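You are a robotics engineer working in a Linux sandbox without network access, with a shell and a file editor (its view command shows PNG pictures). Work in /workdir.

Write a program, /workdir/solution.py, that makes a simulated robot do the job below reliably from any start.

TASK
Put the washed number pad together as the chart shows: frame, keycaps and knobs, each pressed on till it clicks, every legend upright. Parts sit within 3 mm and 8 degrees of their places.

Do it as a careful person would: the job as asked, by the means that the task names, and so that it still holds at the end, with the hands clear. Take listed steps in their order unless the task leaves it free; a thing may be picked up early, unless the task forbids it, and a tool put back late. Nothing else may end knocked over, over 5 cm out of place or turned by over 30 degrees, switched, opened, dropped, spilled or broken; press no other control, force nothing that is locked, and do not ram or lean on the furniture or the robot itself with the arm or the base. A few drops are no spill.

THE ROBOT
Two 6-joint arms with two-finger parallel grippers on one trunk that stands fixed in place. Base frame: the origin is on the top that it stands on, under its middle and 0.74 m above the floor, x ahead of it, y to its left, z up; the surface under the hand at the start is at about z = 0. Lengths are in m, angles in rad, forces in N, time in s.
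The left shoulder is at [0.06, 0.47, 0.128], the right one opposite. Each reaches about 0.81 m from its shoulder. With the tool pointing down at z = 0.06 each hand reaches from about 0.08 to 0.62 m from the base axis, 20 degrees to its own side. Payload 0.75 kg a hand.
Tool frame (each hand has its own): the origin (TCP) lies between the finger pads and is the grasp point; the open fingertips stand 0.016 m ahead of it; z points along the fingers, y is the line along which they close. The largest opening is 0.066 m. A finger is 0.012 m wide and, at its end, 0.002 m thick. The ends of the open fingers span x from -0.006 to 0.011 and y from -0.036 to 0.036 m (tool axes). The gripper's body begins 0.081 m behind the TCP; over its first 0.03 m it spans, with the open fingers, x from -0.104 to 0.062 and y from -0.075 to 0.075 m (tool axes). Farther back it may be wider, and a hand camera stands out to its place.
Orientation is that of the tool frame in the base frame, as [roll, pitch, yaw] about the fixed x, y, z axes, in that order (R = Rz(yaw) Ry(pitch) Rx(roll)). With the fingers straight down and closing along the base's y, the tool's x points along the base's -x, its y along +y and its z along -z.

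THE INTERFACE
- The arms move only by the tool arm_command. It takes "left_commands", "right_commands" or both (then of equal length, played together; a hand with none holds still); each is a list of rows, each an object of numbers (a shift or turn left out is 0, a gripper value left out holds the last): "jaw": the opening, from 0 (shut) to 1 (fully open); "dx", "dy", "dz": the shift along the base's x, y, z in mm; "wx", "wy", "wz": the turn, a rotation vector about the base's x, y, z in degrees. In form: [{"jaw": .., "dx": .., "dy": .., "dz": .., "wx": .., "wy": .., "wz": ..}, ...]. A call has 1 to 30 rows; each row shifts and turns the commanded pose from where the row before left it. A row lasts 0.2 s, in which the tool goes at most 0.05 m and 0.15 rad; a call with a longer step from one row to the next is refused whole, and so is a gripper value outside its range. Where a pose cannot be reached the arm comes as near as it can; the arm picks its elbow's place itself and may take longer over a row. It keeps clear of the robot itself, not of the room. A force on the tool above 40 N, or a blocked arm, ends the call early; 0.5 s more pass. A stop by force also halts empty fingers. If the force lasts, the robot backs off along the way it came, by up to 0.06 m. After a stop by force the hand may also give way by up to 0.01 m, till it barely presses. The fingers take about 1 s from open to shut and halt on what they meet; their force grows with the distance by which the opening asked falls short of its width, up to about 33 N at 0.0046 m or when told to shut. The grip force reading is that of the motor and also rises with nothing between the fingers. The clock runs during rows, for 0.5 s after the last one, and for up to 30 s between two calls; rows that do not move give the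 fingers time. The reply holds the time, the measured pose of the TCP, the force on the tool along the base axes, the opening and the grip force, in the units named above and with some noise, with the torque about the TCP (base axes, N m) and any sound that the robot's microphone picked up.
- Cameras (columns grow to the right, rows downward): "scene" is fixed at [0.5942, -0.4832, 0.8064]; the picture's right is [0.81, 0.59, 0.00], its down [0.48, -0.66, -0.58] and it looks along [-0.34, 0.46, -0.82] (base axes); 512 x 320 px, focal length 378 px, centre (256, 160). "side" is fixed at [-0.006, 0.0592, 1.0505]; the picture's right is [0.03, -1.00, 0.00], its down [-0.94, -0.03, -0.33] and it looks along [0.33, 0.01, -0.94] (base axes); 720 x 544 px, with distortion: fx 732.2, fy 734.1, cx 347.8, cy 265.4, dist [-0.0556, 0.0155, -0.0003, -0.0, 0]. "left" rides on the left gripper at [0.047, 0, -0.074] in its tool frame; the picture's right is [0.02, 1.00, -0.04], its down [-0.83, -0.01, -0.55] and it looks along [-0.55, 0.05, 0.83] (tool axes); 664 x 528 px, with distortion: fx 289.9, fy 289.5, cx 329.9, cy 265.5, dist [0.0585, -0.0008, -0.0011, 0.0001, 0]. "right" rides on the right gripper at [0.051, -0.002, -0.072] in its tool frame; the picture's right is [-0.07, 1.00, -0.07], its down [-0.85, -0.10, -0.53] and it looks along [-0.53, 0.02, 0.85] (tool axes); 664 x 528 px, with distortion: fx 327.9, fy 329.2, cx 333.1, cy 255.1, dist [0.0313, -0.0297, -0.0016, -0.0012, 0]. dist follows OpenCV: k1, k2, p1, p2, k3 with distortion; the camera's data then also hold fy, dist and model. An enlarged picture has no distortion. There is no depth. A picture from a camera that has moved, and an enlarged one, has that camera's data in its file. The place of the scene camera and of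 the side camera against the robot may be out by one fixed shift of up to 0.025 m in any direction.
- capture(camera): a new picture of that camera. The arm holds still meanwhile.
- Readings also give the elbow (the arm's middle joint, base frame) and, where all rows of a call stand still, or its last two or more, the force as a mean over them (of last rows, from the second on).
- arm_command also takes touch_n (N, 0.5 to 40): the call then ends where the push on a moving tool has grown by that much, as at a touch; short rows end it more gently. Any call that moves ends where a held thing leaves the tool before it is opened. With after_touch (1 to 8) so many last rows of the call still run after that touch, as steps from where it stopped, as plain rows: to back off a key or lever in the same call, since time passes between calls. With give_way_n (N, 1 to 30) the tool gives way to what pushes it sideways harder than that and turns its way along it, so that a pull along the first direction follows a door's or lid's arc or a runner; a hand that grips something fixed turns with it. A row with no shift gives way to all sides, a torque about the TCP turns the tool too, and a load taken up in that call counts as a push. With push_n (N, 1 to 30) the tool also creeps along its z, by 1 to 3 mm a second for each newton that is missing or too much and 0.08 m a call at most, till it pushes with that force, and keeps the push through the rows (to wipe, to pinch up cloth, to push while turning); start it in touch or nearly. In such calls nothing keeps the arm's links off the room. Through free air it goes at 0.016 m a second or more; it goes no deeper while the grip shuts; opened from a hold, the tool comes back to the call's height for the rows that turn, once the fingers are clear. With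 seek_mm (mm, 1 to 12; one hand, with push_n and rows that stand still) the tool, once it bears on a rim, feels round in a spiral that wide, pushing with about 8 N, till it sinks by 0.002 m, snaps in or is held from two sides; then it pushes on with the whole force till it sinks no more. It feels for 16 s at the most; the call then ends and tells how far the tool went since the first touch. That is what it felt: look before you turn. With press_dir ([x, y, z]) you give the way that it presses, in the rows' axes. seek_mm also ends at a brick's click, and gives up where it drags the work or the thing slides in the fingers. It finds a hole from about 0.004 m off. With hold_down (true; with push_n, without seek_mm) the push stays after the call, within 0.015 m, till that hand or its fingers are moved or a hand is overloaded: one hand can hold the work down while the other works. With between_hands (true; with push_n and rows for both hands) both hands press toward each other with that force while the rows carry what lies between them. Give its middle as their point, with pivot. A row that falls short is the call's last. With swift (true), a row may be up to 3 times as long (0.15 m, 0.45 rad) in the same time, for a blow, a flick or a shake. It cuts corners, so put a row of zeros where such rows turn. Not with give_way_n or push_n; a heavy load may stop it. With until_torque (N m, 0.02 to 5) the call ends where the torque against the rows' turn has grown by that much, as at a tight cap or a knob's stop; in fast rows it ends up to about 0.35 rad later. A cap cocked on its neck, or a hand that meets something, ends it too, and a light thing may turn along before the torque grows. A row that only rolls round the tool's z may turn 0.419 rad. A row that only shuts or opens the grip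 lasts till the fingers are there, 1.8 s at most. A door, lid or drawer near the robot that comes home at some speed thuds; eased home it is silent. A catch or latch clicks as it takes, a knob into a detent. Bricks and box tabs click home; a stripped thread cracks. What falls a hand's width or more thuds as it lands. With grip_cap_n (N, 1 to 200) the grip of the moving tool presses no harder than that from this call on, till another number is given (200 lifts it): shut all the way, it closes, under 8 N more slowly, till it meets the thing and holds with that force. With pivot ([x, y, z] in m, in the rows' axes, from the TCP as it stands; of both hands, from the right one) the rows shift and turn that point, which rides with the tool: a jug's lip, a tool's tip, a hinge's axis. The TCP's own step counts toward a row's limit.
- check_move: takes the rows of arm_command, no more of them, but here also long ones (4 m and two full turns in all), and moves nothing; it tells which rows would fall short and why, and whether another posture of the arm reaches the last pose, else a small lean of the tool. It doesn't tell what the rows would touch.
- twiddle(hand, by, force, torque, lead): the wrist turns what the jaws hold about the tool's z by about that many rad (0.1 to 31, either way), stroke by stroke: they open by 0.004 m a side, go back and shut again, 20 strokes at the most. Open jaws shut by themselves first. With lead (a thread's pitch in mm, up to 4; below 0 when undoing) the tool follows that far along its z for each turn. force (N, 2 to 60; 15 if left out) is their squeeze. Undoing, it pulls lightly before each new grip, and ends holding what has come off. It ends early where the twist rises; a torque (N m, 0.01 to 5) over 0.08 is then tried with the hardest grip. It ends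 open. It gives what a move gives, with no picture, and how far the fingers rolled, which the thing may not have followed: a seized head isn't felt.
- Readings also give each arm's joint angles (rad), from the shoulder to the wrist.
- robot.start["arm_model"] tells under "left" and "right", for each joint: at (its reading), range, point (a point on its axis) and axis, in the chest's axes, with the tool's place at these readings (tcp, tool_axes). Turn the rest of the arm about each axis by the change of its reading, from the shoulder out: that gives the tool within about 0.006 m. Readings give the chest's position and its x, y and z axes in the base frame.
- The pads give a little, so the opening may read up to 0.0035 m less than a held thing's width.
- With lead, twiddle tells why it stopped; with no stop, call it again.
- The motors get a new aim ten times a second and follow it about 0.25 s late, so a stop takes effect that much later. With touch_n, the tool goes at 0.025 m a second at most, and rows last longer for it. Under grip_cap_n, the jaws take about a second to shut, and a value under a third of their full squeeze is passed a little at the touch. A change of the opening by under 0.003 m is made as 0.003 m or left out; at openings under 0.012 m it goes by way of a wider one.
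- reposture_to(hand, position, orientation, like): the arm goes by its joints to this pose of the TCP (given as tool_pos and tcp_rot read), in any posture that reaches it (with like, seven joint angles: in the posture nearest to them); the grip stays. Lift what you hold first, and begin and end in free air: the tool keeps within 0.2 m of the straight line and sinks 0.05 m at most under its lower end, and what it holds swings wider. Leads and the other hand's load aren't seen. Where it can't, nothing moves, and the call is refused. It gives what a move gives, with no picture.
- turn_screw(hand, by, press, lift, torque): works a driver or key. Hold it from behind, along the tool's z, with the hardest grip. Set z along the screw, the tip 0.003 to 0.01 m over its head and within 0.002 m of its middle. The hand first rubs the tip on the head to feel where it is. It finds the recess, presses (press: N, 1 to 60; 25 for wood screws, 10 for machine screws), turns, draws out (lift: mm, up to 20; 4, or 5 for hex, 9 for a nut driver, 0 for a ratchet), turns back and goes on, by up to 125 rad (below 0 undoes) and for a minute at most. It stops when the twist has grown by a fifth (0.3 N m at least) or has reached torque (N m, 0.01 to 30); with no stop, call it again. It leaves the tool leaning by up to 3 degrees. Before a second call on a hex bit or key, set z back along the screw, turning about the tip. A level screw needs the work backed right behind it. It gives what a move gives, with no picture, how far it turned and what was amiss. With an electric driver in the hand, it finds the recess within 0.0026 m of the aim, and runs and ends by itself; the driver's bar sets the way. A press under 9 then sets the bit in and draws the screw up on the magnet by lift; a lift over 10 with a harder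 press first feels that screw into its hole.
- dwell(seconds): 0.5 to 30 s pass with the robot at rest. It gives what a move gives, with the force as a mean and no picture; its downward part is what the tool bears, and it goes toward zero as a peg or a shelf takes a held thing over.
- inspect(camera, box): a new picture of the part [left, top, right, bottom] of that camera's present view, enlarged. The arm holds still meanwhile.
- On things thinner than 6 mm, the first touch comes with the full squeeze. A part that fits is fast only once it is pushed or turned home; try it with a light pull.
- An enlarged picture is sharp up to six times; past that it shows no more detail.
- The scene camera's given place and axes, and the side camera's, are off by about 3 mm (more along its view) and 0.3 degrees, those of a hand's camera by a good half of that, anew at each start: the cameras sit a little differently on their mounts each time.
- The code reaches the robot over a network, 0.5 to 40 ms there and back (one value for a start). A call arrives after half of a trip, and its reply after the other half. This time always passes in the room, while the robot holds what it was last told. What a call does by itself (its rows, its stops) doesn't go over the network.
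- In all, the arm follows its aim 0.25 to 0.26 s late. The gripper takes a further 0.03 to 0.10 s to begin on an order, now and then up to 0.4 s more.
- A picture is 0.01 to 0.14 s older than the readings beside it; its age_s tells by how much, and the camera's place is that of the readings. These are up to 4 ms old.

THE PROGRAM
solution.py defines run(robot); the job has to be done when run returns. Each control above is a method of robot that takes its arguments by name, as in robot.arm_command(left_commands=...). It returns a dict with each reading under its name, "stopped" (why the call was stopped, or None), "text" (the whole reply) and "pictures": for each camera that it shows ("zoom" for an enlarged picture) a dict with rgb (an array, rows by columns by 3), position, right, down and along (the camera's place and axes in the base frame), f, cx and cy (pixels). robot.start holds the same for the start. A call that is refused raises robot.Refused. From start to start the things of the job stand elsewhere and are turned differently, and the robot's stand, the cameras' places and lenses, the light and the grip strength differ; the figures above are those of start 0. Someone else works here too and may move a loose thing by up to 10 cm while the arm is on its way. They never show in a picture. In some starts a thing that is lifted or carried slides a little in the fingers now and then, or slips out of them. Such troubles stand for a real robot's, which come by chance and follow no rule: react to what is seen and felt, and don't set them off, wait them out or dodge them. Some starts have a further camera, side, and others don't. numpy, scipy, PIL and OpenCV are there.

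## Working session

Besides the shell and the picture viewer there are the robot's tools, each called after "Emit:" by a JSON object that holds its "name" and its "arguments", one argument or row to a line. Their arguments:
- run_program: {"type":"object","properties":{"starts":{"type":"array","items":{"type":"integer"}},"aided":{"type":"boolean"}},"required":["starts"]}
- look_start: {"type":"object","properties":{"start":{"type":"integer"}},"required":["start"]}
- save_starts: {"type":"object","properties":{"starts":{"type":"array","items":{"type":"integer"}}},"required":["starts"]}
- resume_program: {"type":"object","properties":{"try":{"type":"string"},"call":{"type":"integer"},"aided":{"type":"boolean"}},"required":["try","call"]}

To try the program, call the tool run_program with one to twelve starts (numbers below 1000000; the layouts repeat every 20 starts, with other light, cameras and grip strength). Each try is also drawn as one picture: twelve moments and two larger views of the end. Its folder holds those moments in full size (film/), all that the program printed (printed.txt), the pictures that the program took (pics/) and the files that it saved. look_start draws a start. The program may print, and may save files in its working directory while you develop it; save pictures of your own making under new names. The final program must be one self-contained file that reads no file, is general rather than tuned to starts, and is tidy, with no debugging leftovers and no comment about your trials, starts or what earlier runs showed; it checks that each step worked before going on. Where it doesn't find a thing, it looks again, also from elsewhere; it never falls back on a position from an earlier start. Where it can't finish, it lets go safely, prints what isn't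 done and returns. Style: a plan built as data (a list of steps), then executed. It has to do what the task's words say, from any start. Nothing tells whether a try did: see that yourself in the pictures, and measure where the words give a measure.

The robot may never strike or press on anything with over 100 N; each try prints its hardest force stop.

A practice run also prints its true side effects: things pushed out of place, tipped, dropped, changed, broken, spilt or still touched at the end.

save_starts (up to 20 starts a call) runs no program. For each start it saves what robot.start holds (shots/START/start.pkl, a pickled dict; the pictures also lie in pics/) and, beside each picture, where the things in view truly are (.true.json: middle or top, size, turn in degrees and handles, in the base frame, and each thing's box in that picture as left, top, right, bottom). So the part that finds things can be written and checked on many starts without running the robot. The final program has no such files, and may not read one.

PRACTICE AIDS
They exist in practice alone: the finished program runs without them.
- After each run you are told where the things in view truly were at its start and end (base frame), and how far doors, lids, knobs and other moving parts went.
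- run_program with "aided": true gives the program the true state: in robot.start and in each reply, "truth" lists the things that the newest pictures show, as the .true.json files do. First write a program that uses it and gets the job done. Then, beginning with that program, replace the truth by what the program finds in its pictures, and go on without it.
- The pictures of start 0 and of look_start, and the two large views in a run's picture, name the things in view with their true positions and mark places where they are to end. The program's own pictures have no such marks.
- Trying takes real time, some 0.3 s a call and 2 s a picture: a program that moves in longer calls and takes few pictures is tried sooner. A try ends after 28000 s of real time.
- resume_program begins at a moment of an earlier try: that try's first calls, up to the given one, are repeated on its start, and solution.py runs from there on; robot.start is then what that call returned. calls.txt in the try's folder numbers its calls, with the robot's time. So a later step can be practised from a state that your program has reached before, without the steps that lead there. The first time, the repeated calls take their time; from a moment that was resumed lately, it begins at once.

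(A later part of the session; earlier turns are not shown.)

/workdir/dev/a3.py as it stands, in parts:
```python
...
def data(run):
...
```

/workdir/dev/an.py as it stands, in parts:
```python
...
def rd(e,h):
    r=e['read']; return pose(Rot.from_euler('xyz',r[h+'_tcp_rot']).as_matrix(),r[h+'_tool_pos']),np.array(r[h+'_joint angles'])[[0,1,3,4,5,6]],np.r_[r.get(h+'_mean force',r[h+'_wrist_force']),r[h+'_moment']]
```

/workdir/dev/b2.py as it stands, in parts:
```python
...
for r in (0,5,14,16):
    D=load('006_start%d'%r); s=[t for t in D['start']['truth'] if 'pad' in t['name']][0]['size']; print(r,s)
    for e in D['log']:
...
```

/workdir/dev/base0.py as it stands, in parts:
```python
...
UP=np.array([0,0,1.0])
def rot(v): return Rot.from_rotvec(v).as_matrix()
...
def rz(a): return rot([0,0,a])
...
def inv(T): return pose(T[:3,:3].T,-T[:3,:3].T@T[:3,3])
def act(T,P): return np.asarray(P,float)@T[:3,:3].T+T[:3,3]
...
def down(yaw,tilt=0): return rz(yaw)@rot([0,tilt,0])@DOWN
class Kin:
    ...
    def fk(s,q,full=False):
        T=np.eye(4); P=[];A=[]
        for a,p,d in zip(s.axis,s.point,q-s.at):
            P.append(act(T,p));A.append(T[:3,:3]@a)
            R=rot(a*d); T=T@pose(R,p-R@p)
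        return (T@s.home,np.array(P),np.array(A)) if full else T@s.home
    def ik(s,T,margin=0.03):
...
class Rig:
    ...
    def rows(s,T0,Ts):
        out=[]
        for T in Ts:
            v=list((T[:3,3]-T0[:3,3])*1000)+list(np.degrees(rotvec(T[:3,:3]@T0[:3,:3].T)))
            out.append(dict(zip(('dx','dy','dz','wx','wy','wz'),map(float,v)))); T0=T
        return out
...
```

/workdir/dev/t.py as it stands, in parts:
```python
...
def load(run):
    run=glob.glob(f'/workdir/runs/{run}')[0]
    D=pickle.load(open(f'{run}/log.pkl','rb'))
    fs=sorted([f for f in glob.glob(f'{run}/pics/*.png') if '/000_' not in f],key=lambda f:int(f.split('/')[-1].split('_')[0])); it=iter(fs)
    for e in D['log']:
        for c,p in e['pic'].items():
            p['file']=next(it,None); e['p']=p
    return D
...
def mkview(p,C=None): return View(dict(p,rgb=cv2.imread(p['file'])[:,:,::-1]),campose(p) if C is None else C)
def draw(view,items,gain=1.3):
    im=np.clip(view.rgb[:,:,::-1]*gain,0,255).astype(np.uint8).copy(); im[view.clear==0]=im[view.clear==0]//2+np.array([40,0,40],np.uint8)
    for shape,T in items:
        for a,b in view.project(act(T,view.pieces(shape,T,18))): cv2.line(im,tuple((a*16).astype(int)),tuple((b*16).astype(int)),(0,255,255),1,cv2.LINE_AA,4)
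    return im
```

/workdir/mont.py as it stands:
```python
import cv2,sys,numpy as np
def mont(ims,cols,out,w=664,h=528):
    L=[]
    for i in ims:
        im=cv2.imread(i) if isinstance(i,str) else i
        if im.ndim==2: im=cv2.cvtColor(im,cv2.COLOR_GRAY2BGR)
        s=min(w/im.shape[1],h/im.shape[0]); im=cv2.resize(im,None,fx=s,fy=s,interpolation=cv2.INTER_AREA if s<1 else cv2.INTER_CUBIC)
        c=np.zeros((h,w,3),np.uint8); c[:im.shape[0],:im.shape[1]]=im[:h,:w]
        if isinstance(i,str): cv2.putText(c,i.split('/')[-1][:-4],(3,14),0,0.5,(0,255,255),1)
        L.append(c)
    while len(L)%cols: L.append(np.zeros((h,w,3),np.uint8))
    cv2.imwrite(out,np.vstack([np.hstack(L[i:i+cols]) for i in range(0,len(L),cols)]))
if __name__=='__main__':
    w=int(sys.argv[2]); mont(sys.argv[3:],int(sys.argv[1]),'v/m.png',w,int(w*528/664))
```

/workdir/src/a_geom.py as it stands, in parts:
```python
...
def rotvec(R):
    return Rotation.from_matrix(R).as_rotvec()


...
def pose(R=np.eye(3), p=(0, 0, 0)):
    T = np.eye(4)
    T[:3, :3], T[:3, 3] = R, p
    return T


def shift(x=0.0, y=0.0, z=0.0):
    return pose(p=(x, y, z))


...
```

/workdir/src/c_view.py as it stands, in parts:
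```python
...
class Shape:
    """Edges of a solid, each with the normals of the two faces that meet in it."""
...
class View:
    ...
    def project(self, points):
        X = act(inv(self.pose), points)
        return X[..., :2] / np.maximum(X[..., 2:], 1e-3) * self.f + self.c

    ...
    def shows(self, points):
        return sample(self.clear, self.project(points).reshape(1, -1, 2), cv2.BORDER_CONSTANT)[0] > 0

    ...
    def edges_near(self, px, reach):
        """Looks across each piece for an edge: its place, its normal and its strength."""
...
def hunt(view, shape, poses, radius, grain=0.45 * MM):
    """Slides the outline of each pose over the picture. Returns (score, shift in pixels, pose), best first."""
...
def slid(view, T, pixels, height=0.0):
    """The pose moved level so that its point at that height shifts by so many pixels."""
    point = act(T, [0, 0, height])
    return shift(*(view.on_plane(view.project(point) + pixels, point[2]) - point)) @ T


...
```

View /workdir/v/m.png

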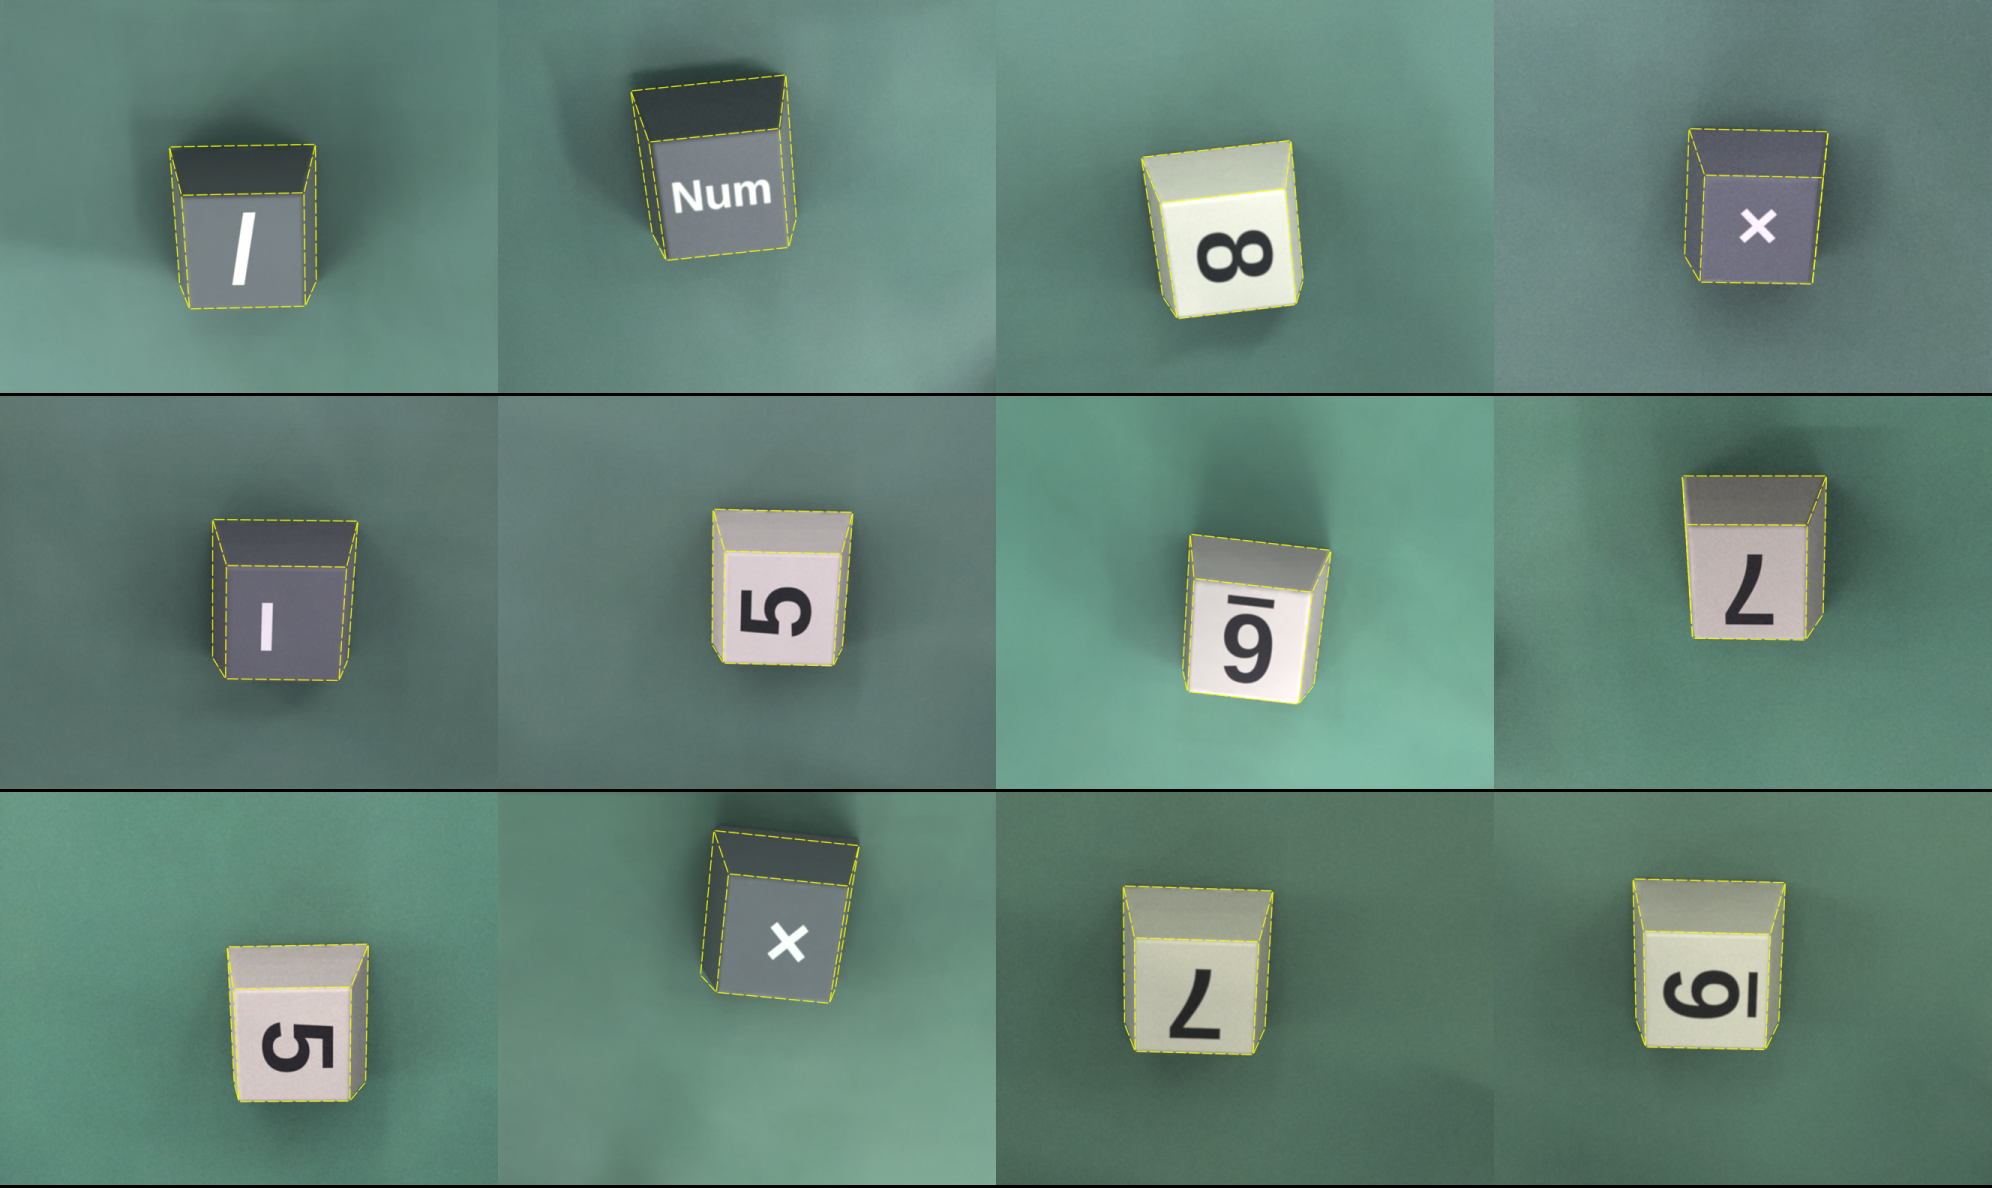

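```bash
cd /workdir/dev && cat > b3.py <<'E'
from t import *
def fingers(g,p):
    w,e,t,kx,ki,ko=p; S=Shape(); d=0.008
    for s in (-1,1):
        y=g/2+e*MM; m=np.array([1,s,1]); A=np.array([w*MM,y,.016]);B=A*[-1,1,1];C=A+[0,t*MM,0]
        S.add(np.array([A,B,A,C])*m,np.array([B,B+d*np.array([-kx,ki,-1]),C,C+d*np.array([kx,ko,-1])])*m,-UP,-UP)
    return S
p=np.array([5.7,-.4,1.5,.25,.04,.33]); G=[]
for r in (0,5,14,16):
    D=load('006_start%d'%r)
    for h in ('left','right'):
        es=[e for e in D['log'] if 'p' in e and e['tag']=='tips' and e['args']['camera']==h]
        print([e['read'][h+'_finger_gap'] for e in es]); vs=[]
        for e,g in zip(es[1:],[e['read'][h+'_finger_gap'] for e in es[1:]]):
            v=mkview(e['p'],D['cam'][h]); sc,px,_=hunt(v,fingers(g,p),[np.eye(4)],0.004)[0]; vs.append([v,g,slid(v,np.eye(4),0*px,0.016) if 0 else px])
        G.append((D['cam'][h],vs))
x=np.r_[p,np.zeros(3*len(G))]
for it,reach in enumerate((16,10,6,3,2)):
    M=[]
    for i,(C,vs) in enumerate(G):
        for v,g,px in vs:
            S=fingers(g,x[:6]); T=shift(*x[6+3*i:9+3*i]*MM)
            for k,(a,b) in enumerate(S.ends):
                n=1 if k%4==2 else 6
                u=(np.arange(n)[:,None]+[.2,.8])/n; cut=act(T,a+u[...,None]*(b-a)); ok=v.shows(cut).reshape(-1,2).all(1)
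                if ok.any(): M.append((i,v,g,k,u.mean(1)[ok],*v.edges_near(v.project(cut[ok])+(px if it==0 else 0),reach)))
    def f(y):
        o=[];cache={}
        for i,v,g,k,u,at,n,st in M:
            if g not in cache: cache[g]=fingers(g,y[:6]).ends
            a,b=cache[g][k]; o.append(((v.project(a+u[:,None]*(b-a)+y[6+3*i:9+3*i]*MM)-at)*n).sum(1)*np.minimum(st/.4,1))
        return np.r_[np.concatenate(o),y[6:]*.01]
    res=least_squares(f,x,loss='cauchy',f_scale=reach/4,max_nfev=15); x=res.x; print(x[:6],np.median(abs(res.fun)),np.percentile(abs(res.fun),90))
print(x[6:].reshape(-1,3),x[6:].reshape(-1,3).mean(0))
mont([draw(v,[(fingers(g,x[:6]),shift(*x[6+3*i:9+3*i]*MM))]) for i,(C,vs) in list(enumerate(G))[2:8:3] for v,g,px in vs],3,'/workdir/v/m.png',498,396)
E
python3 b3.py
```

```text
[0.0, 0.0161, 0.0656, 0.0656]
[0.0, 0.0161, 0.0656, 0.0656]
[0.0, 0.0161, 0.0655, 0.0655]
[0.0, 0.0161, 0.0658, 0.0658]
[0.0, 0.016, 0.0659, 0.0659]
[0.0, 0.016, 0.0659, 0.0659]
[0.0, 0.0161, 0.0658, 0.0658]
[0.0, 0.0161, 0.066, 0.066]
[ 7.183 -0.192  1.502  0.166  0.293  0.498] 1.5465657576026226 15.955138292635166
[ 6.864 -0.167  1.56   0.165  0.224  0.521] 0.9648225146590522 4.342164131409525
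[ 6.735 -0.159  1.569  0.156  0.205  0.543] 0.5753170245072224 2.8567651310225486
[ 6.677 -0.158  1.565  0.162  0.207  0.545] 0.29269177529843093 2.0773411589584208
[ 6.609 -0.155  1.559  0.175  0.207  0.516] 0.14911304523935745 1.2321058944234828
[[ 2.663  1.29   1.696]
 [ 3.809 -1.623 -1.84 ]
 [ 1.07   0.946  3.539]
 [ 2.479  0.539 -0.169]
 [ 2.64  -0.95   2.026]
 [ 1.695  0.026  3.586]
 [ 3.278  0.308  1.453]
 [ 1.639 -0.443 -0.904]] [2.409 0.012 1.173]
```

View /workdir/v/m.png

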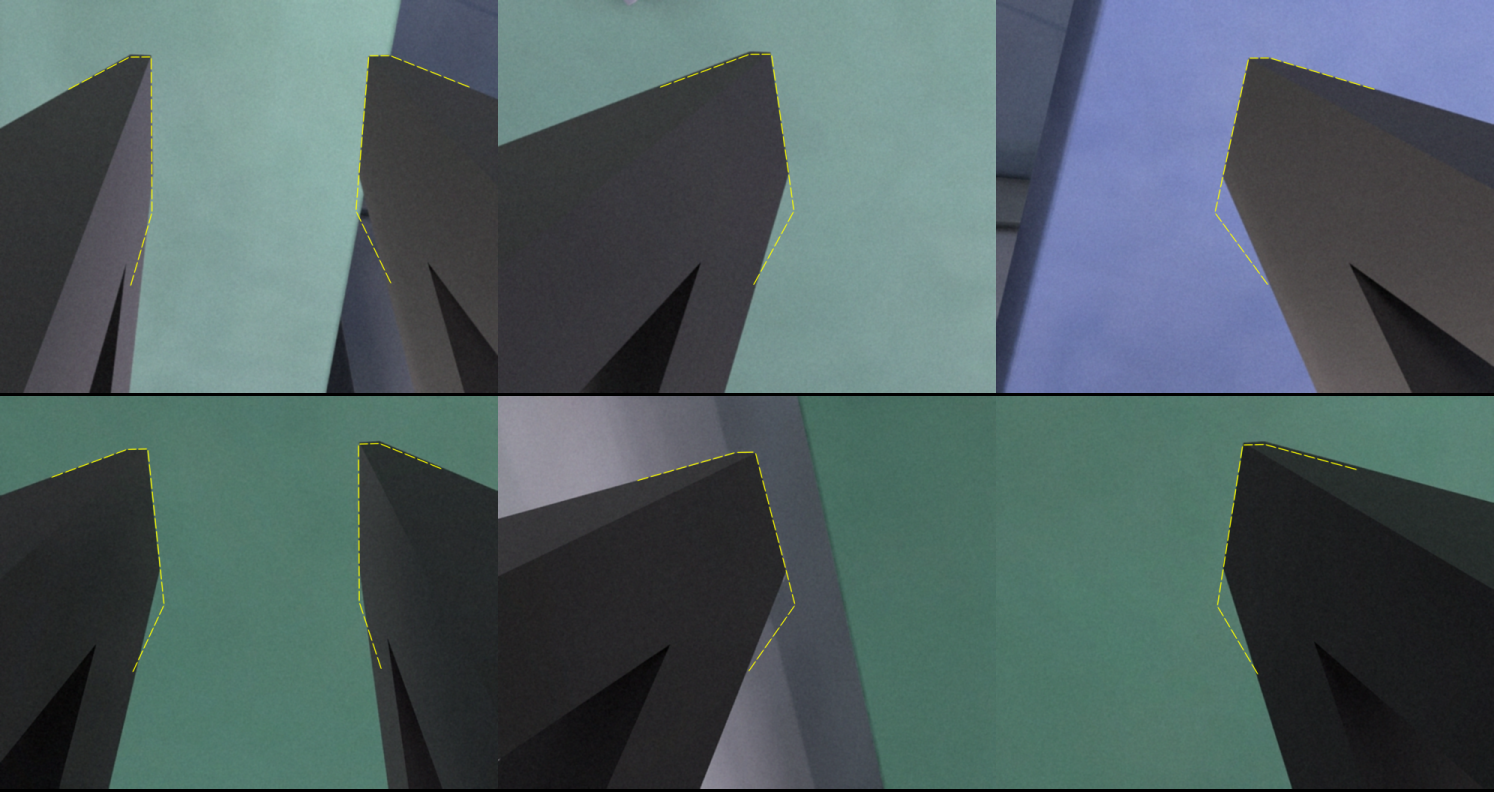

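```bash
cd /workdir/dev && sed -i 's/p=np.array(\[5.7,-.4,1.5,.25,.04,.33\])/p=np.array([5.1,-.15,1.5,.25,.02,.40])/; s/d=0.008/d=0.012/' b3.py && python3 b3.py
```

```text
[0.0, 0.0161, 0.0656, 0.0656]
[0.0, 0.0161, 0.0656, 0.0656]
[0.0, 0.0161, 0.0655, 0.0655]
[0.0, 0.0161, 0.0658, 0.0658]
[0.0, 0.016, 0.0659, 0.0659]
[0.0, 0.016, 0.0659, 0.0659]
[0.0, 0.0161, 0.0658, 0.0658]
[0.0, 0.0161, 0.066, 0.066]
[ 6.659 -0.187  1.734  0.162  0.148  0.52 ] 1.460427995659581 12.684181480826
[ 5.836 -0.12   1.584  0.203  0.084  0.436] 0.9207959588014206 3.0304362501463498
[ 5.596 -0.116  1.659  0.22   0.092  0.4  ] 0.6444222049337298 2.5031485176802697
[ 5.566 -0.137  1.595  0.216  0.09   0.405] 0.3319734792855478 2.404793482151864
[ 5.561 -0.145  1.564  0.213  0.089  0.412] 0.17568032706690273 1.4355521327137815
[[ 3.945  1.287  1.725]
 [ 4.929 -1.629 -1.8  ]
 [ 2.257  0.952  3.577]
 [ 3.49   0.532 -0.121]
 [ 2.887 -0.954  2.045]
 [ 2.912  0.028  3.611]
 [ 3.523  0.306  1.484]
 [ 2.906 -0.453 -0.869]] [3.356 0.009 1.206]
```

View /workdir/v/m.png

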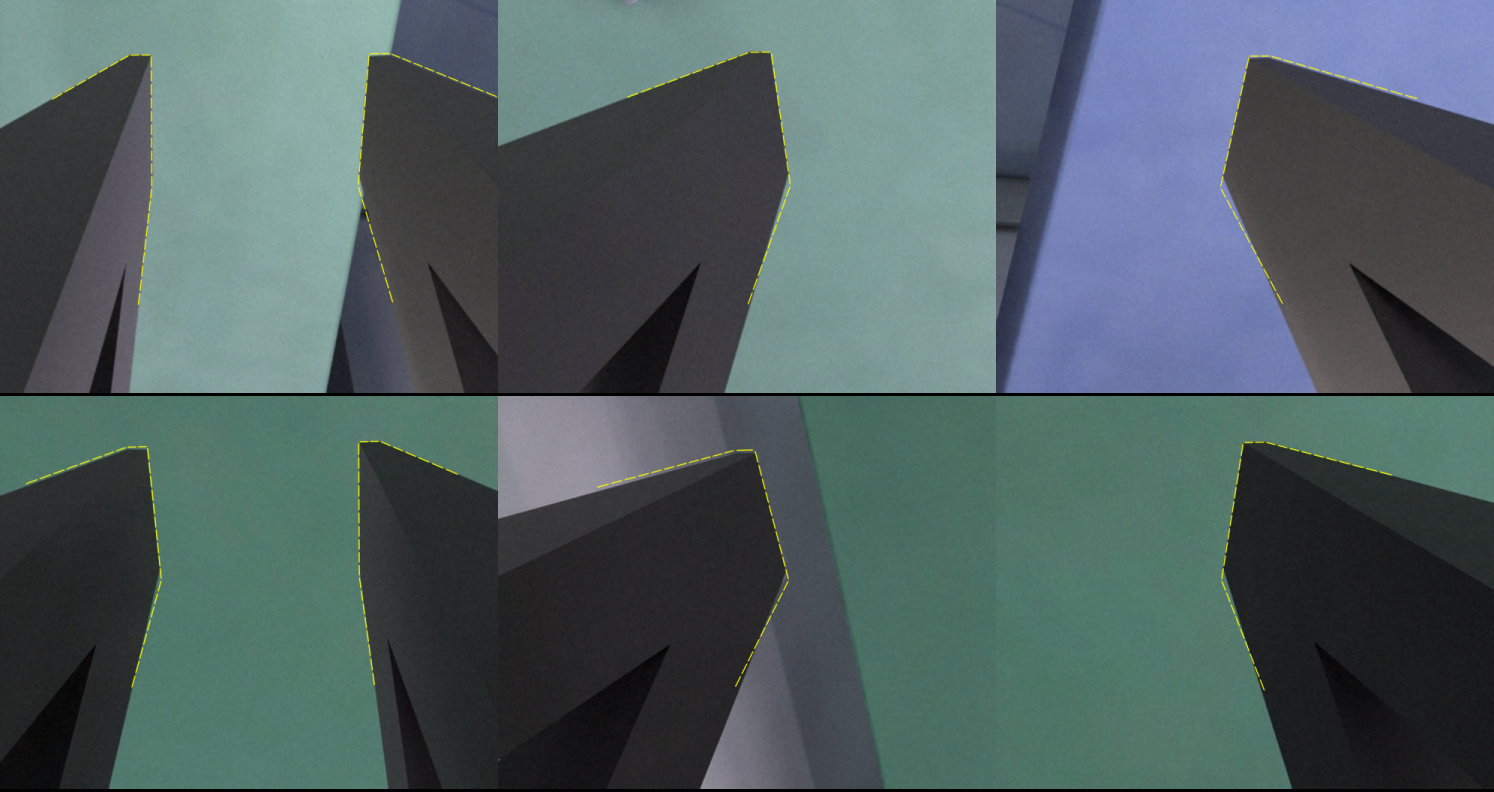

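```bash
cd /workdir/dev && python3 - <<'E'
s=open('b3.py').read()
s=s.replace("w,e,t,kx,ki,ko=p","w,e,t,kx,ki,ko,o=p").replace("A=np.array([w*MM,y,.016]);B=A*[-1,1,1]","A=np.array([(w+s*o)*MM,y,.016]);B=A-[2*w*MM,0,0]")
s=s.replace(".02,.40]",".02,.40,0]").replace("[:6]","[:7]").replace("[6:]","[7:]").replace("6+3*i:9+3*i","7+3*i:10+3*i").replace("(16,10,6,3,2)","(25,25,20,16,10,6,3,2)")
open('b3.py','w').write(s)
E
python3 b3.py | tail -11
```

```text
[ 5.167 -0.114  1.7    0.236  0.072  0.348 -0.038] 0.7599356872560155 2.8860573850118216
[ 5.197 -0.135  1.578  0.215  0.071  0.403 -0.067] 0.3869103067686903 2.3631094438881597
[ 5.178 -0.147  1.562  0.208  0.07   0.422 -0.072] 0.22646339343871164 1.369095817583944
[[ 4.267  1.278  1.698]
 [ 5.271 -1.632 -1.794]
 [ 2.567  0.944  3.571]
 [ 3.799  0.531 -0.123]
 [ 5.433 -0.951  2.051]
 [ 3.37   0.033  3.609]
 [ 4.746  0.306  1.476]
 [ 3.347 -0.432 -0.859]] [4.1   0.009 1.204]
```

```bash
cd /workdir/dev && cat a3.py; cat > b4.py <<'E'
from an import *
for i in range(20):
    s=pickle.load(open(f'/workdir/shots/{i}/start.pkl','rb')); print(i,s['left_tool_pos'],s['left_tcp_rot'],s['right_tool_pos'],s['right_tcp_rot'],s['chest position'])
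print(s['arm_model']['left']['range'],s['arm_model']['right']['range'],s['arm_model']['right']['axis'])
E
python3 b4.py
```

```text
from an import *
def data(run):
    D=load(run); E={e['n']:e for e in D['log']}; th=D['start']['truth'][0]; s=th['size'][1]/0.13725
    W=pose(rz(np.radians(th['yaw'])),[*th['centre'][:2],th['foot_top_z'][0]])@pose(p=[0,-0.012*s,0])
    R=[]
    for n,T,k,sd in pickle.load(open(f'/workdir/v/{run}_p1.pkl','rb')):
        e=E[n]; h=e['args']['camera']
        T=T@pose(p=[0,0,0.018]); T[:3,3]*=0.9953; T=T@pose(p=[0,0,-0.018])
        if h not in('left','right'):
            X=T.copy(); X[:3,3]*=s; X=inv(W)@campose(e['p'])@X; print(h,X[:3,3]*1000,np.degrees(rotvec(X[:3,:3]))); continue
        R.append(dict(n=n,h=h,tag=e['tag'],T=T,k=k,read=campose(e['p'])@inv(D['cam'][h]),cmd=e['cmd'][h],e=e,q=np.array(e['read'][h+'_joint angles'])[[0,1,3,4,5,6]]))
    return D,W,s,R
if __name__=='__main__':
  for run in ('003_start2',):
    D,W,s,R=data(run)
    for r in R:
        if r['h']!='right' or (r['k']<8 and r['tag']=='pad'): continue
        K=Kin(D['start'],r['h']); T=r['T'].copy(); T[:3,3]*=s; X=W@inv(T)@inv(D['cam'][r['h']]); q=K.ik(X,-1); A=r['read']
        if r['tag']=='pad': print(r['n'],'q',r['q'].round(2),'dp',((X-A)[:3,3]*1000).round(1),'dr',np.degrees(rotvec(X[:3,:3]@A[:3,:3].T)).round(1),'dq',None if q is None else np.degrees(q-r['q']).round(1),'cmd',np.degrees(r['q']-K.ik(r['cmd'])).round(1))
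        else:
            Z=rz(-r['q'][0]*0-1.13)
            print(r['n'],'cmd',(Z@r['cmd'][:3,3]*1000).round(1),'read',(Z@A[:3,3]*1000).round(1),'true',(Z@X[:3,3]*1000).round(1),r['k'],np.degrees(r['q']-K.ik(r['cmd'])).round(2),(Z@r['e']['read']['right_wrist_force']).round(0))
0 [0.3731, 0.1896, 0.2172] [3.131, -0.01, 3.141] [0.3229, -0.1466, 0.2175] [-3.129, -0.009, 3.142] [0.0001, 0.0, 0.128]
1 [0.3491, 0.2316, 0.2555] [3.131, -0.009, 3.141] [0.3312, -0.127, 0.2625] [-3.131, -0.007, 3.142] [0.0001, -0.0, 0.1281]
2 [0.3913, 0.3726, 0.2841] [3.14, -0.011, 3.14] [0.3494, -0.0593, 0.21] [-3.128, -0.011, 3.142] [0.0001, 0.0001, 0.128]
3 [0.3523, 0.0406, 0.2129] [3.127, -0.009, 3.14] [0.3151, -0.3134, 0.2416] [-3.135, -0.008, 3.141] [-0.0001, -0.0002, 0.128]
4 [0.3731, 0.1892, 0.2129] [3.131, -0.009, 3.14] [0.3399, -0.098, 0.2119] [-3.13, -0.009, -3.14] [0.0001, -0.0, 0.1278]
5 [0.3534, 0.0241, 0.2086] [3.128, -0.009, -3.141] [0.3217, -0.268, 0.2666] [-3.133, -0.009, 3.142] [0.0, -0.0, 0.1279]
6 [0.3421, 0.0925, 0.215] [3.131, -0.009, 3.142] [0.3163, -0.2746, 0.272] [-3.133, -0.007, -3.139] [0.0, 0.0001, 0.1279]
7 [0.2897, 0.01, 0.2084] [3.128, -0.007, 3.14] [0.2942, -0.2983, 0.3399] [-3.133, -0.009, 3.141] [0.0002, 0.0, 0.128]
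8 [0.3465, 0.0755, 0.2107] [3.128, -0.009, 3.141] [0.3006, -0.1881, 0.2479] [-3.131, -0.009, -3.141] [-0.0, -0.0, 0.1281]
9 [0.3169, 0.1591, 0.2847] [3.133, -0.005, -3.141] [0.3311, -0.1261, 0.2092] [-3.131, -0.007, 3.14] [-0.0001, -0.0, 0.128]
10 [0.289, 0.0202, 0.2134] [3.126, -0.007, 3.142] [0.3197, -0.2705, 0.2619] [-3.133, -0.009, -3.142] [0.0, 0.0, 0.1281]
11 [0.3365, 0.1129, 0.2577] [3.131, -0.007, -3.141] [0.3356, -0.1138, 0.2416] [-3.129, -0.01, -3.142] [0.0003, 0.0002, 0.128]
12 [0.3791, 0.1782, 0.2086] [3.131, -0.009, -3.14] [0.3454, -0.0766, 0.2072] [-3.129, -0.007, -3.142] [-0.0001, 0.0001, 0.1281]
13 [0.34, 0.1002, 0.2524] [3.129, -0.009, 3.142] [0.3092, -0.1738, 0.2459] [-3.133, -0.007, 3.14] [0.0001, -0.0, 0.128]
14 [0.3109, 0.334, 0.3028] [3.135, -0.009, 3.141] [0.3955, -0.4699, 0.2041] [-3.138, -0.011, -3.142] [0.0, 0.0, 0.128]
15 [0.2998, 0.1883, 0.2976] [3.133, -0.007, 3.141] [0.2762, -0.089, 0.2618] [-3.13, -0.005, -3.14] [-0.0, -0.0001, 0.128]
16 [0.3278, 0.1346, 0.2424] [3.135, -0.009, 3.14] [0.3193, -0.1534, 0.2103] [-3.133, -0.007, 3.141] [-0.0001, 0.0002, 0.1281]
17 [0.3516, 0.0466, 0.2073] [3.128, -0.009, 3.14] [0.3149, -0.2766, 0.3232] [-3.135, -0.007, 3.14] [-0.0001, 0.0002, 0.128]
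18 [0.3246, 0.1418, 0.2478] [3.133, -0.005, -3.14] [0.3348, -0.1146, 0.2141] [-3.132, -0.01, -3.14] [0.0001, 0.0, 0.128]
19 [0.2707, 0.3193, 0.3349] [3.136, -0.007, 3.141] [0.3953, -0.4702, 0.2037] [-3.138, -0.013, -3.138] [0.0002, 0.0001, 0.1281]
[[-3.05433, 3.05433], [-1.81514, 1.22173], [0.0, 0.0], [0.03491, 3.10669], [-3.05433, 3.05433], [-1.8326, 2.19911], [-3.05433, 3.05433]] [[-3.05433, 3.05433], [-1.81514, 1.22173], [0.0, 0.0], [0.03491, 3.10669], [-3.05433, 3.05433], [-1.8326, 2.19911], [-3.05433, 3.05433]] [[0.0, 0.0, 1.0], [-0.0013, 1.0, 0.0], [0.0, 0.0, 0.0], [-0.0013, 1.0, 0.0], [0.9957, 0.0013, -0.0932], [-0.0016, 1.0, -0.0032], [-0.0128, -0.0033, -0.9999]]
```

```bash
cd /workdir/dev && cat > b4.py <<'E'
from a3 import *
for run in ('003_start2','003_start18'):
  D,W,s,R=data(run)
  for h in ('left','right'):
    Q=[r for r in R if r['h']==h and r['k']>=8 and r['tag']=='pad']
    if len(Q)<5: continue
    K=Kin(D['start'],h)
    def f(x,w=1):
        o=[]
        for r in Q:
            T=r['T'].copy(); T[:3,3]*=s*(1+x[13]); X=pose(p=x[6:9])@W@pose(rz(x[9]))@inv(T)@inv(pose(p=x[10:13])@D['cam'][h])
            q=K.ik(r['read'],-1); A=K.fk(q+x[:6])@inv(K.fk(q))@r['read']
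            o.append(np.r_[(X-A)[:3,3]*1000,np.degrees(rotvec(X[:3,:3]@A[:3,:3].T))*3])
        return np.r_[np.ravel(o),x[:6]/[.02,.02,.02,.02,.02,.1],x[10:13]/.002,x[6:9]/.002,x[9]/.01]
    res=least_squares(f,np.zeros(14),loss='soft_l1'); x=res.x; e=res.fun[:6*len(Q)].reshape(-1,6)/[1,1,1,3,3,3]
    print(run,h,len(Q),'off',np.degrees(x[:6]),'pad',x[6:9]*1000,'cam',x[10:13]*1000,'s',s,x[13]); print('  rms',e.std(0),'before',(f(x*0)[:6*len(Q)].reshape(-1,6)/[1,1,1,3,3,3]).std(0))
    q=K.ik(Q[0]['read'],-1); print('  fk-ik',(K.fk(q)-Q[0]['read'])[:3,3]*1000,np.degrees(q-Q[0]['q']))
E
python3 b4.py
```

```text
side [-2.629  0.482  4.291] [0.031 0.133 0.027]
scene [0.478 4.353 9.076] [ 0.174  0.187 -0.125]
003_start2 left 35 off [-0.167  0.185 -0.007  1.512 -1.318 -0.731] pad [ 1.474 -2.105  3.114] cam [-2.288 -2.203 -0.561] s 0.9471766848816029 -0.013841850256851047
  rms [0.303 0.256 0.364 0.099 0.1   0.049] before [2.346 2.429 1.4   0.234 0.268 0.338]
  fk-ik [-0.032  0.111 -0.014] [-0.054 -0.007 -0.075  0.181  0.115 -0.081]
003_start2 right 39 off [ 0.098 -0.054  0.131 -0.371 -0.024 -3.778] pad [-0.158 -0.269  2.985] cam [0.43  1.08  0.745] s 0.9471766848816029 -0.013752319343138943
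  rms [0.17  0.223 0.181 0.132 0.108 0.034] before [1.231 1.324 0.689 0.47  0.547 0.078]
  fk-ik [-0.054  0.15   0.015] [-0.04   0.077 -0.124  0.179  0.186 -0.147]
side [-3.83   9.604 -0.126] [-0.064 -0.018  0.257]
scene [ 7.405 14.03   5.97 ] [-0.105  0.11   0.503]Traceback (most recent call last):
  File "/workdir/dev/b4.py", line 15, in <module>
    res=least_squares(f,np.zeros(14),loss='soft_l1'); x=res.x; e=res.fun[:6*len(Q)].reshape(-1,6)/[1,1,1,3,3,3]
    return func(*args, **kwargs)
    vector_fun = VectorFunction(
        fun_wrapped,
    ...<6 lines>...
        workers=workers
    )
    self._update_fun()
    ~~~~~~~~~~~~~~~~^^
    self.f = self.fun_wrapped(xp_copy(self.x))
             ~~~~~~~~~~~~~~~~^^^^^^^^^^^^^^^^^
    return np.atleast_1d(self.fun(x))
                         ~~~~~~~~^^^
    return self.f(x, *self.args, **self.kwargs)
           ~~~~~~^^^^^^^^^^^^^^^^^^^^^^^^^^^^^^
  File "/workdir/dev/b4.py", line 12, in f
    q=K.ik(r['read'],-1); A=K.fk(q+x[:6])@inv(K.fk(q))@r['read']
                                 ~^~~~~~
TypeError: unsupported operand type(s) for +: 'NoneType' and 'float'
```

```bash
cd /workdir/dev && cat e2.py e3.py; ls; cat > b5.py <<'E'
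from an import *
for run in ('006_start0','006_start5','006_start14','006_start16','003_start2','003_start18'):
  D=load(run)
  for h in ('left','right'):
    K=Kin(D['start'],h); s=D['start']; aim=pose(down(0),s[h+'_tool_pos']); rows=[]
    for e in D['log']:
        if e['name']!='arm_command' or h+'_commands' not in e['args']: continue
        path=[aim.copy()]
        for r in e['args'][h+'_commands']:
            aim=pose(rot(np.radians([r['wx'],r['wy'],r['wz']]))@aim[:3,:3],aim[:3,3]+np.array([r['dx'],r['dy'],r['dz']])/1000); path.append(aim)
        if e['read']['stopped'] or 'out of reach' in e['read']['text']: break
        Q=[K.ik(T,-1) for T in path]; q=K.ik(rd(e,h)[0],-1)
        if any(x is None for x in Q+[q]): continue
        b=np.radians([.17,1,.5,.4,.4,.2]); y=Q[0].copy()
        for x in Q: y=np.clip(y,x-b,x+b)
        d=(Q[-1]-y)/b*(abs(y-Q[0])>b)
        rows.append((q,Q[-1]-q,d))
    if len(rows)<15: continue
    q,e,d=map(np.array,zip(*rows)); up=q[:,1]+K.bend; fa=q[:,1]+q[:,2]
    t2=(np.sin(up)+0.5*np.sin(fa))
    print(run,h,len(rows),end=' ')
    for j in range(6):
        ok=abs(d[:,j])>.99; A=np.c_[np.ones(len(q)),d[:,j]]
        if j==1: A=np.c_[A,t2,t2*d[:,j]]
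        x=np.linalg.lstsq(A[ok],np.degrees(e[ok,j]),rcond=None)[0]; print(x.round(2),'%.2f'%(A[ok]@x-np.degrees(e[ok,j])).std(),end=' | ')
    print()
E
python3 b5.py
```

```text
def run(robot):
    g=Rig(robot); rng=np.random.default_rng(1); H=('left','right'); out=[]
    def both(Q,n,hold,tag):
        k={}
        for h in H:
            K=g.kin[h]; q0=K.ik(g.cmd[h],-1); Ts=[K.fk(q0+(Q[h]-q0)*u) for u in np.arange(1,n+1)/n]
            k[h+'_commands']=g.rows(g.cmd[h],Ts+[Ts[-1]]*hold); g.cmd[h]=Ts[-1]
        g.call('arm_command',tag=tag,**k)
    for r,az,yaw in ((0.55,0.0,0),(0.38,0.8,1.5),(0.2,0.8,-1.5)):
        Q0={}
        for h,s in zip(H,(-1,1)):
            K=g.kin[h]; p=K.shoulder+rz(s*az)@[r,0,0]; p[2]=0.11
            T=pose(down(s*az+yaw),p); g.swing(h,T); Q0[h]=K.ik(T)
        for n,hold in ((1,0),(3,2)):
            for a in np.r_[np.arange(0,2,0.25),np.arange(2,-2,-0.25),np.arange(-2,1,0.25)]:
                both({h:Q0[h]+np.radians(a)*np.array([1,1,-1,1,1,1]) for h in H},n,hold,f'tri{n} {r}')
        for i in range(40):
            d=rng.normal(0,1.5,6)
            both({h:Q0[h]+np.radians(d) for h in H},3,0,f'rnd {r}')
            if i%8==0: g.call('dwell',tag=f'dwell {r}',seconds=1)
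    g.save()
def run(robot):
    g=Rig(robot); h='right'; K=g.kin[h]
    p=K.shoulder+[0.48,0,0]; p[2]=0.06
    g.swing(h,pose(down(0),p+[0,0,.06])); g.line(h,pose(down(0),p)); T0=g.cmd[h].copy()
    def seq(name,d,w,n,rows=1,**k):
        out=[]
        for i in range(n):
            C=g.cmd[h]; Ts=[pose(rot(np.radians(w)*u)@C[:3,:3],C[:3,3]+np.array(d)*0.001*u) for u in np.arange(1,rows+1)/rows]
            g.play(h,Ts,**k); T=g.T(h); out.append(np.r_[(T-T0)[:3,3]*1000,np.degrees(rotvec(T[:3,:3]@T0[:3,:3].T))])
        print(name,d,w,rows,k)
        for a,v in zip('xyzRPY',np.array(out).T): print('  ',a,' '.join('%.1f'%u if a in 'xyz' else '%.2f'%u for u in v))
    seq('pre',[0,5,0],[0,0,0],1)
    seq('y',[0,.2,0],[0,0,0],25)
    seq('y',[0,.2,0],[0,0,0],25,rows=4)
    seq('y',[0,.001,0],[0,0,0],8,rows=4)
    seq('y',[0,1,0],[0,0,0],15)
    seq('y',[0,1,0],[0,0,0],15,rows=5)
    seq('y',[0,3,0],[0,0,0],10)
    seq('y',[0,.2,0],[0,0,0],20,touch_n=30)
    seq('pre',[5,0,0],[0,0,0],1)
    seq('x',[.2,0,0],[0,0,0],25)
    seq('x',[1,0,0],[0,0,0],15)
    seq('z',[0,0,-.5],[0,0,0],25)
    seq('yaw',[0,0,0],[0,0,.1],25)
    seq('roll',[0,0,0],[.1,0,0],25)
    seq('z',[0,0,2],[0,0,0],25)
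    seq('z',[0,0,-2],[0,0,0],25)
a1.py
a2.py
a3.py
a4.py
an.py
b1.py
b2.py
b3.py
b4.py
base0.py
e1.py
e2.py
e3.py
e4.py
t.py
006_start0 left 24 [-0.05  0.24] 0.17 | [-0.45  0.52  0.    0.48] 0.33 | [0.68 0.45] 0.63 | [0.13 0.06] 0.23 | [-1.42  0.36] 0.30 | [-0.09  0.14] 0.14 | 
006_start0 right 38 [0.03 0.21] 0.35 | [ 0.2   0.69 -0.68  0.39] 0.39 | [0.29 0.45] 0.71 | [0.19 0.06] 0.52 | [-0.93  0.32] 0.63 | [-0.07  0.24] 0.61 | 
006_start5 left 20 [0.07 0.15] 0.30 | [ 0.27  0.27 -0.02  0.88] 0.67 | [0.77 0.42] 0.88 | [-0.03  0.05] 0.37 | [-1.93  0.45] 0.60 | [0.17 0.19] 0.42 | 
006_start5 right 41 [-0.12  0.13] 0.18 | [ 0.08  0.85 -0.82  0.12] 0.29 | [0.02 0.38] 0.40 | [0.19 0.07] 0.37 | [-0.64  0.24] 0.43 | [-0.16  0.24] 0.44 | 
006_start14 left 21 [-0.09  0.11] 0.11 | [-0.21  0.24 -0.33  0.76] 0.22 | [-0.16  0.36] 0.37 | [-0.01  0.04] 0.03 | [-0.54  0.24] 0.32 | [-0.04  0.2 ] 0.17 | 
006_start14 right 41 [-0.07  0.34] 0.16 | [ 0.42  0.72 -1.57  0.47] 0.33 | [0.52 0.47] 0.31 | [0.31 0.1 ] 0.12 | [-1.2   0.35] 0.45 | [-0.22  0.33] 0.33 | 
006_start16 left 24 [0.12 0.11] 0.33 | [ 0.89  0.77 -1.61  0.39] 0.47 | [0.5  0.45] 0.39 | [-0.25 -0.05] 0.42 | [-1.47  0.31] 0.30 | [0.39 0.17] 0.43 | 
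006_start16 right 41 [-0.04  0.26] 0.37 | [ 0.51  0.72 -0.8   0.43] 0.40 | [0.38 0.37] 0.39 | [0.29 0.07] 0.62 | [-1.19  0.38] 0.48 | [-0.28  0.12] 0.64 | 
003_start2 left 80 [-0.02  0.13] 0.15 | [ 0.5   1.54 -1.62 -0.43] 0.38 | [0.75 0.29] 0.71 | [-0.04  0.25] 0.30 | [-1.15  0.23] 0.49 | [0.13 0.29] 0.34 | 
003_start2 right 82 [-0.03  0.15] 0.17 | [ 1.32  1.51 -1.92 -0.36] 0.54 | [1.09 0.28] 0.91 | [0.01 0.19] 0.30 | [-1.99  0.1 ] 0.64 | [-0.03  0.26] 0.39 | 
003_start18 left 80 [0.01 0.08] 0.20 | [-0.42  0.58 -0.68  0.3 ] 0.39 | [0.59 0.05] 0.79 | [0.02 0.09] 0.47 | [-1.12  0.12] 0.73 | [-0.04  0.18] 0.40 | 
003_start18 right 80 [-0.02  0.14] 0.18 | [-0.24  0.46 -0.84  0.47] 0.45 | [1.03 0.24] 0.85 | [-0.1   0.18] 0.39 | [-1.63  0.13] 0.77 | [0.06 0.24] 0.38 | 
```

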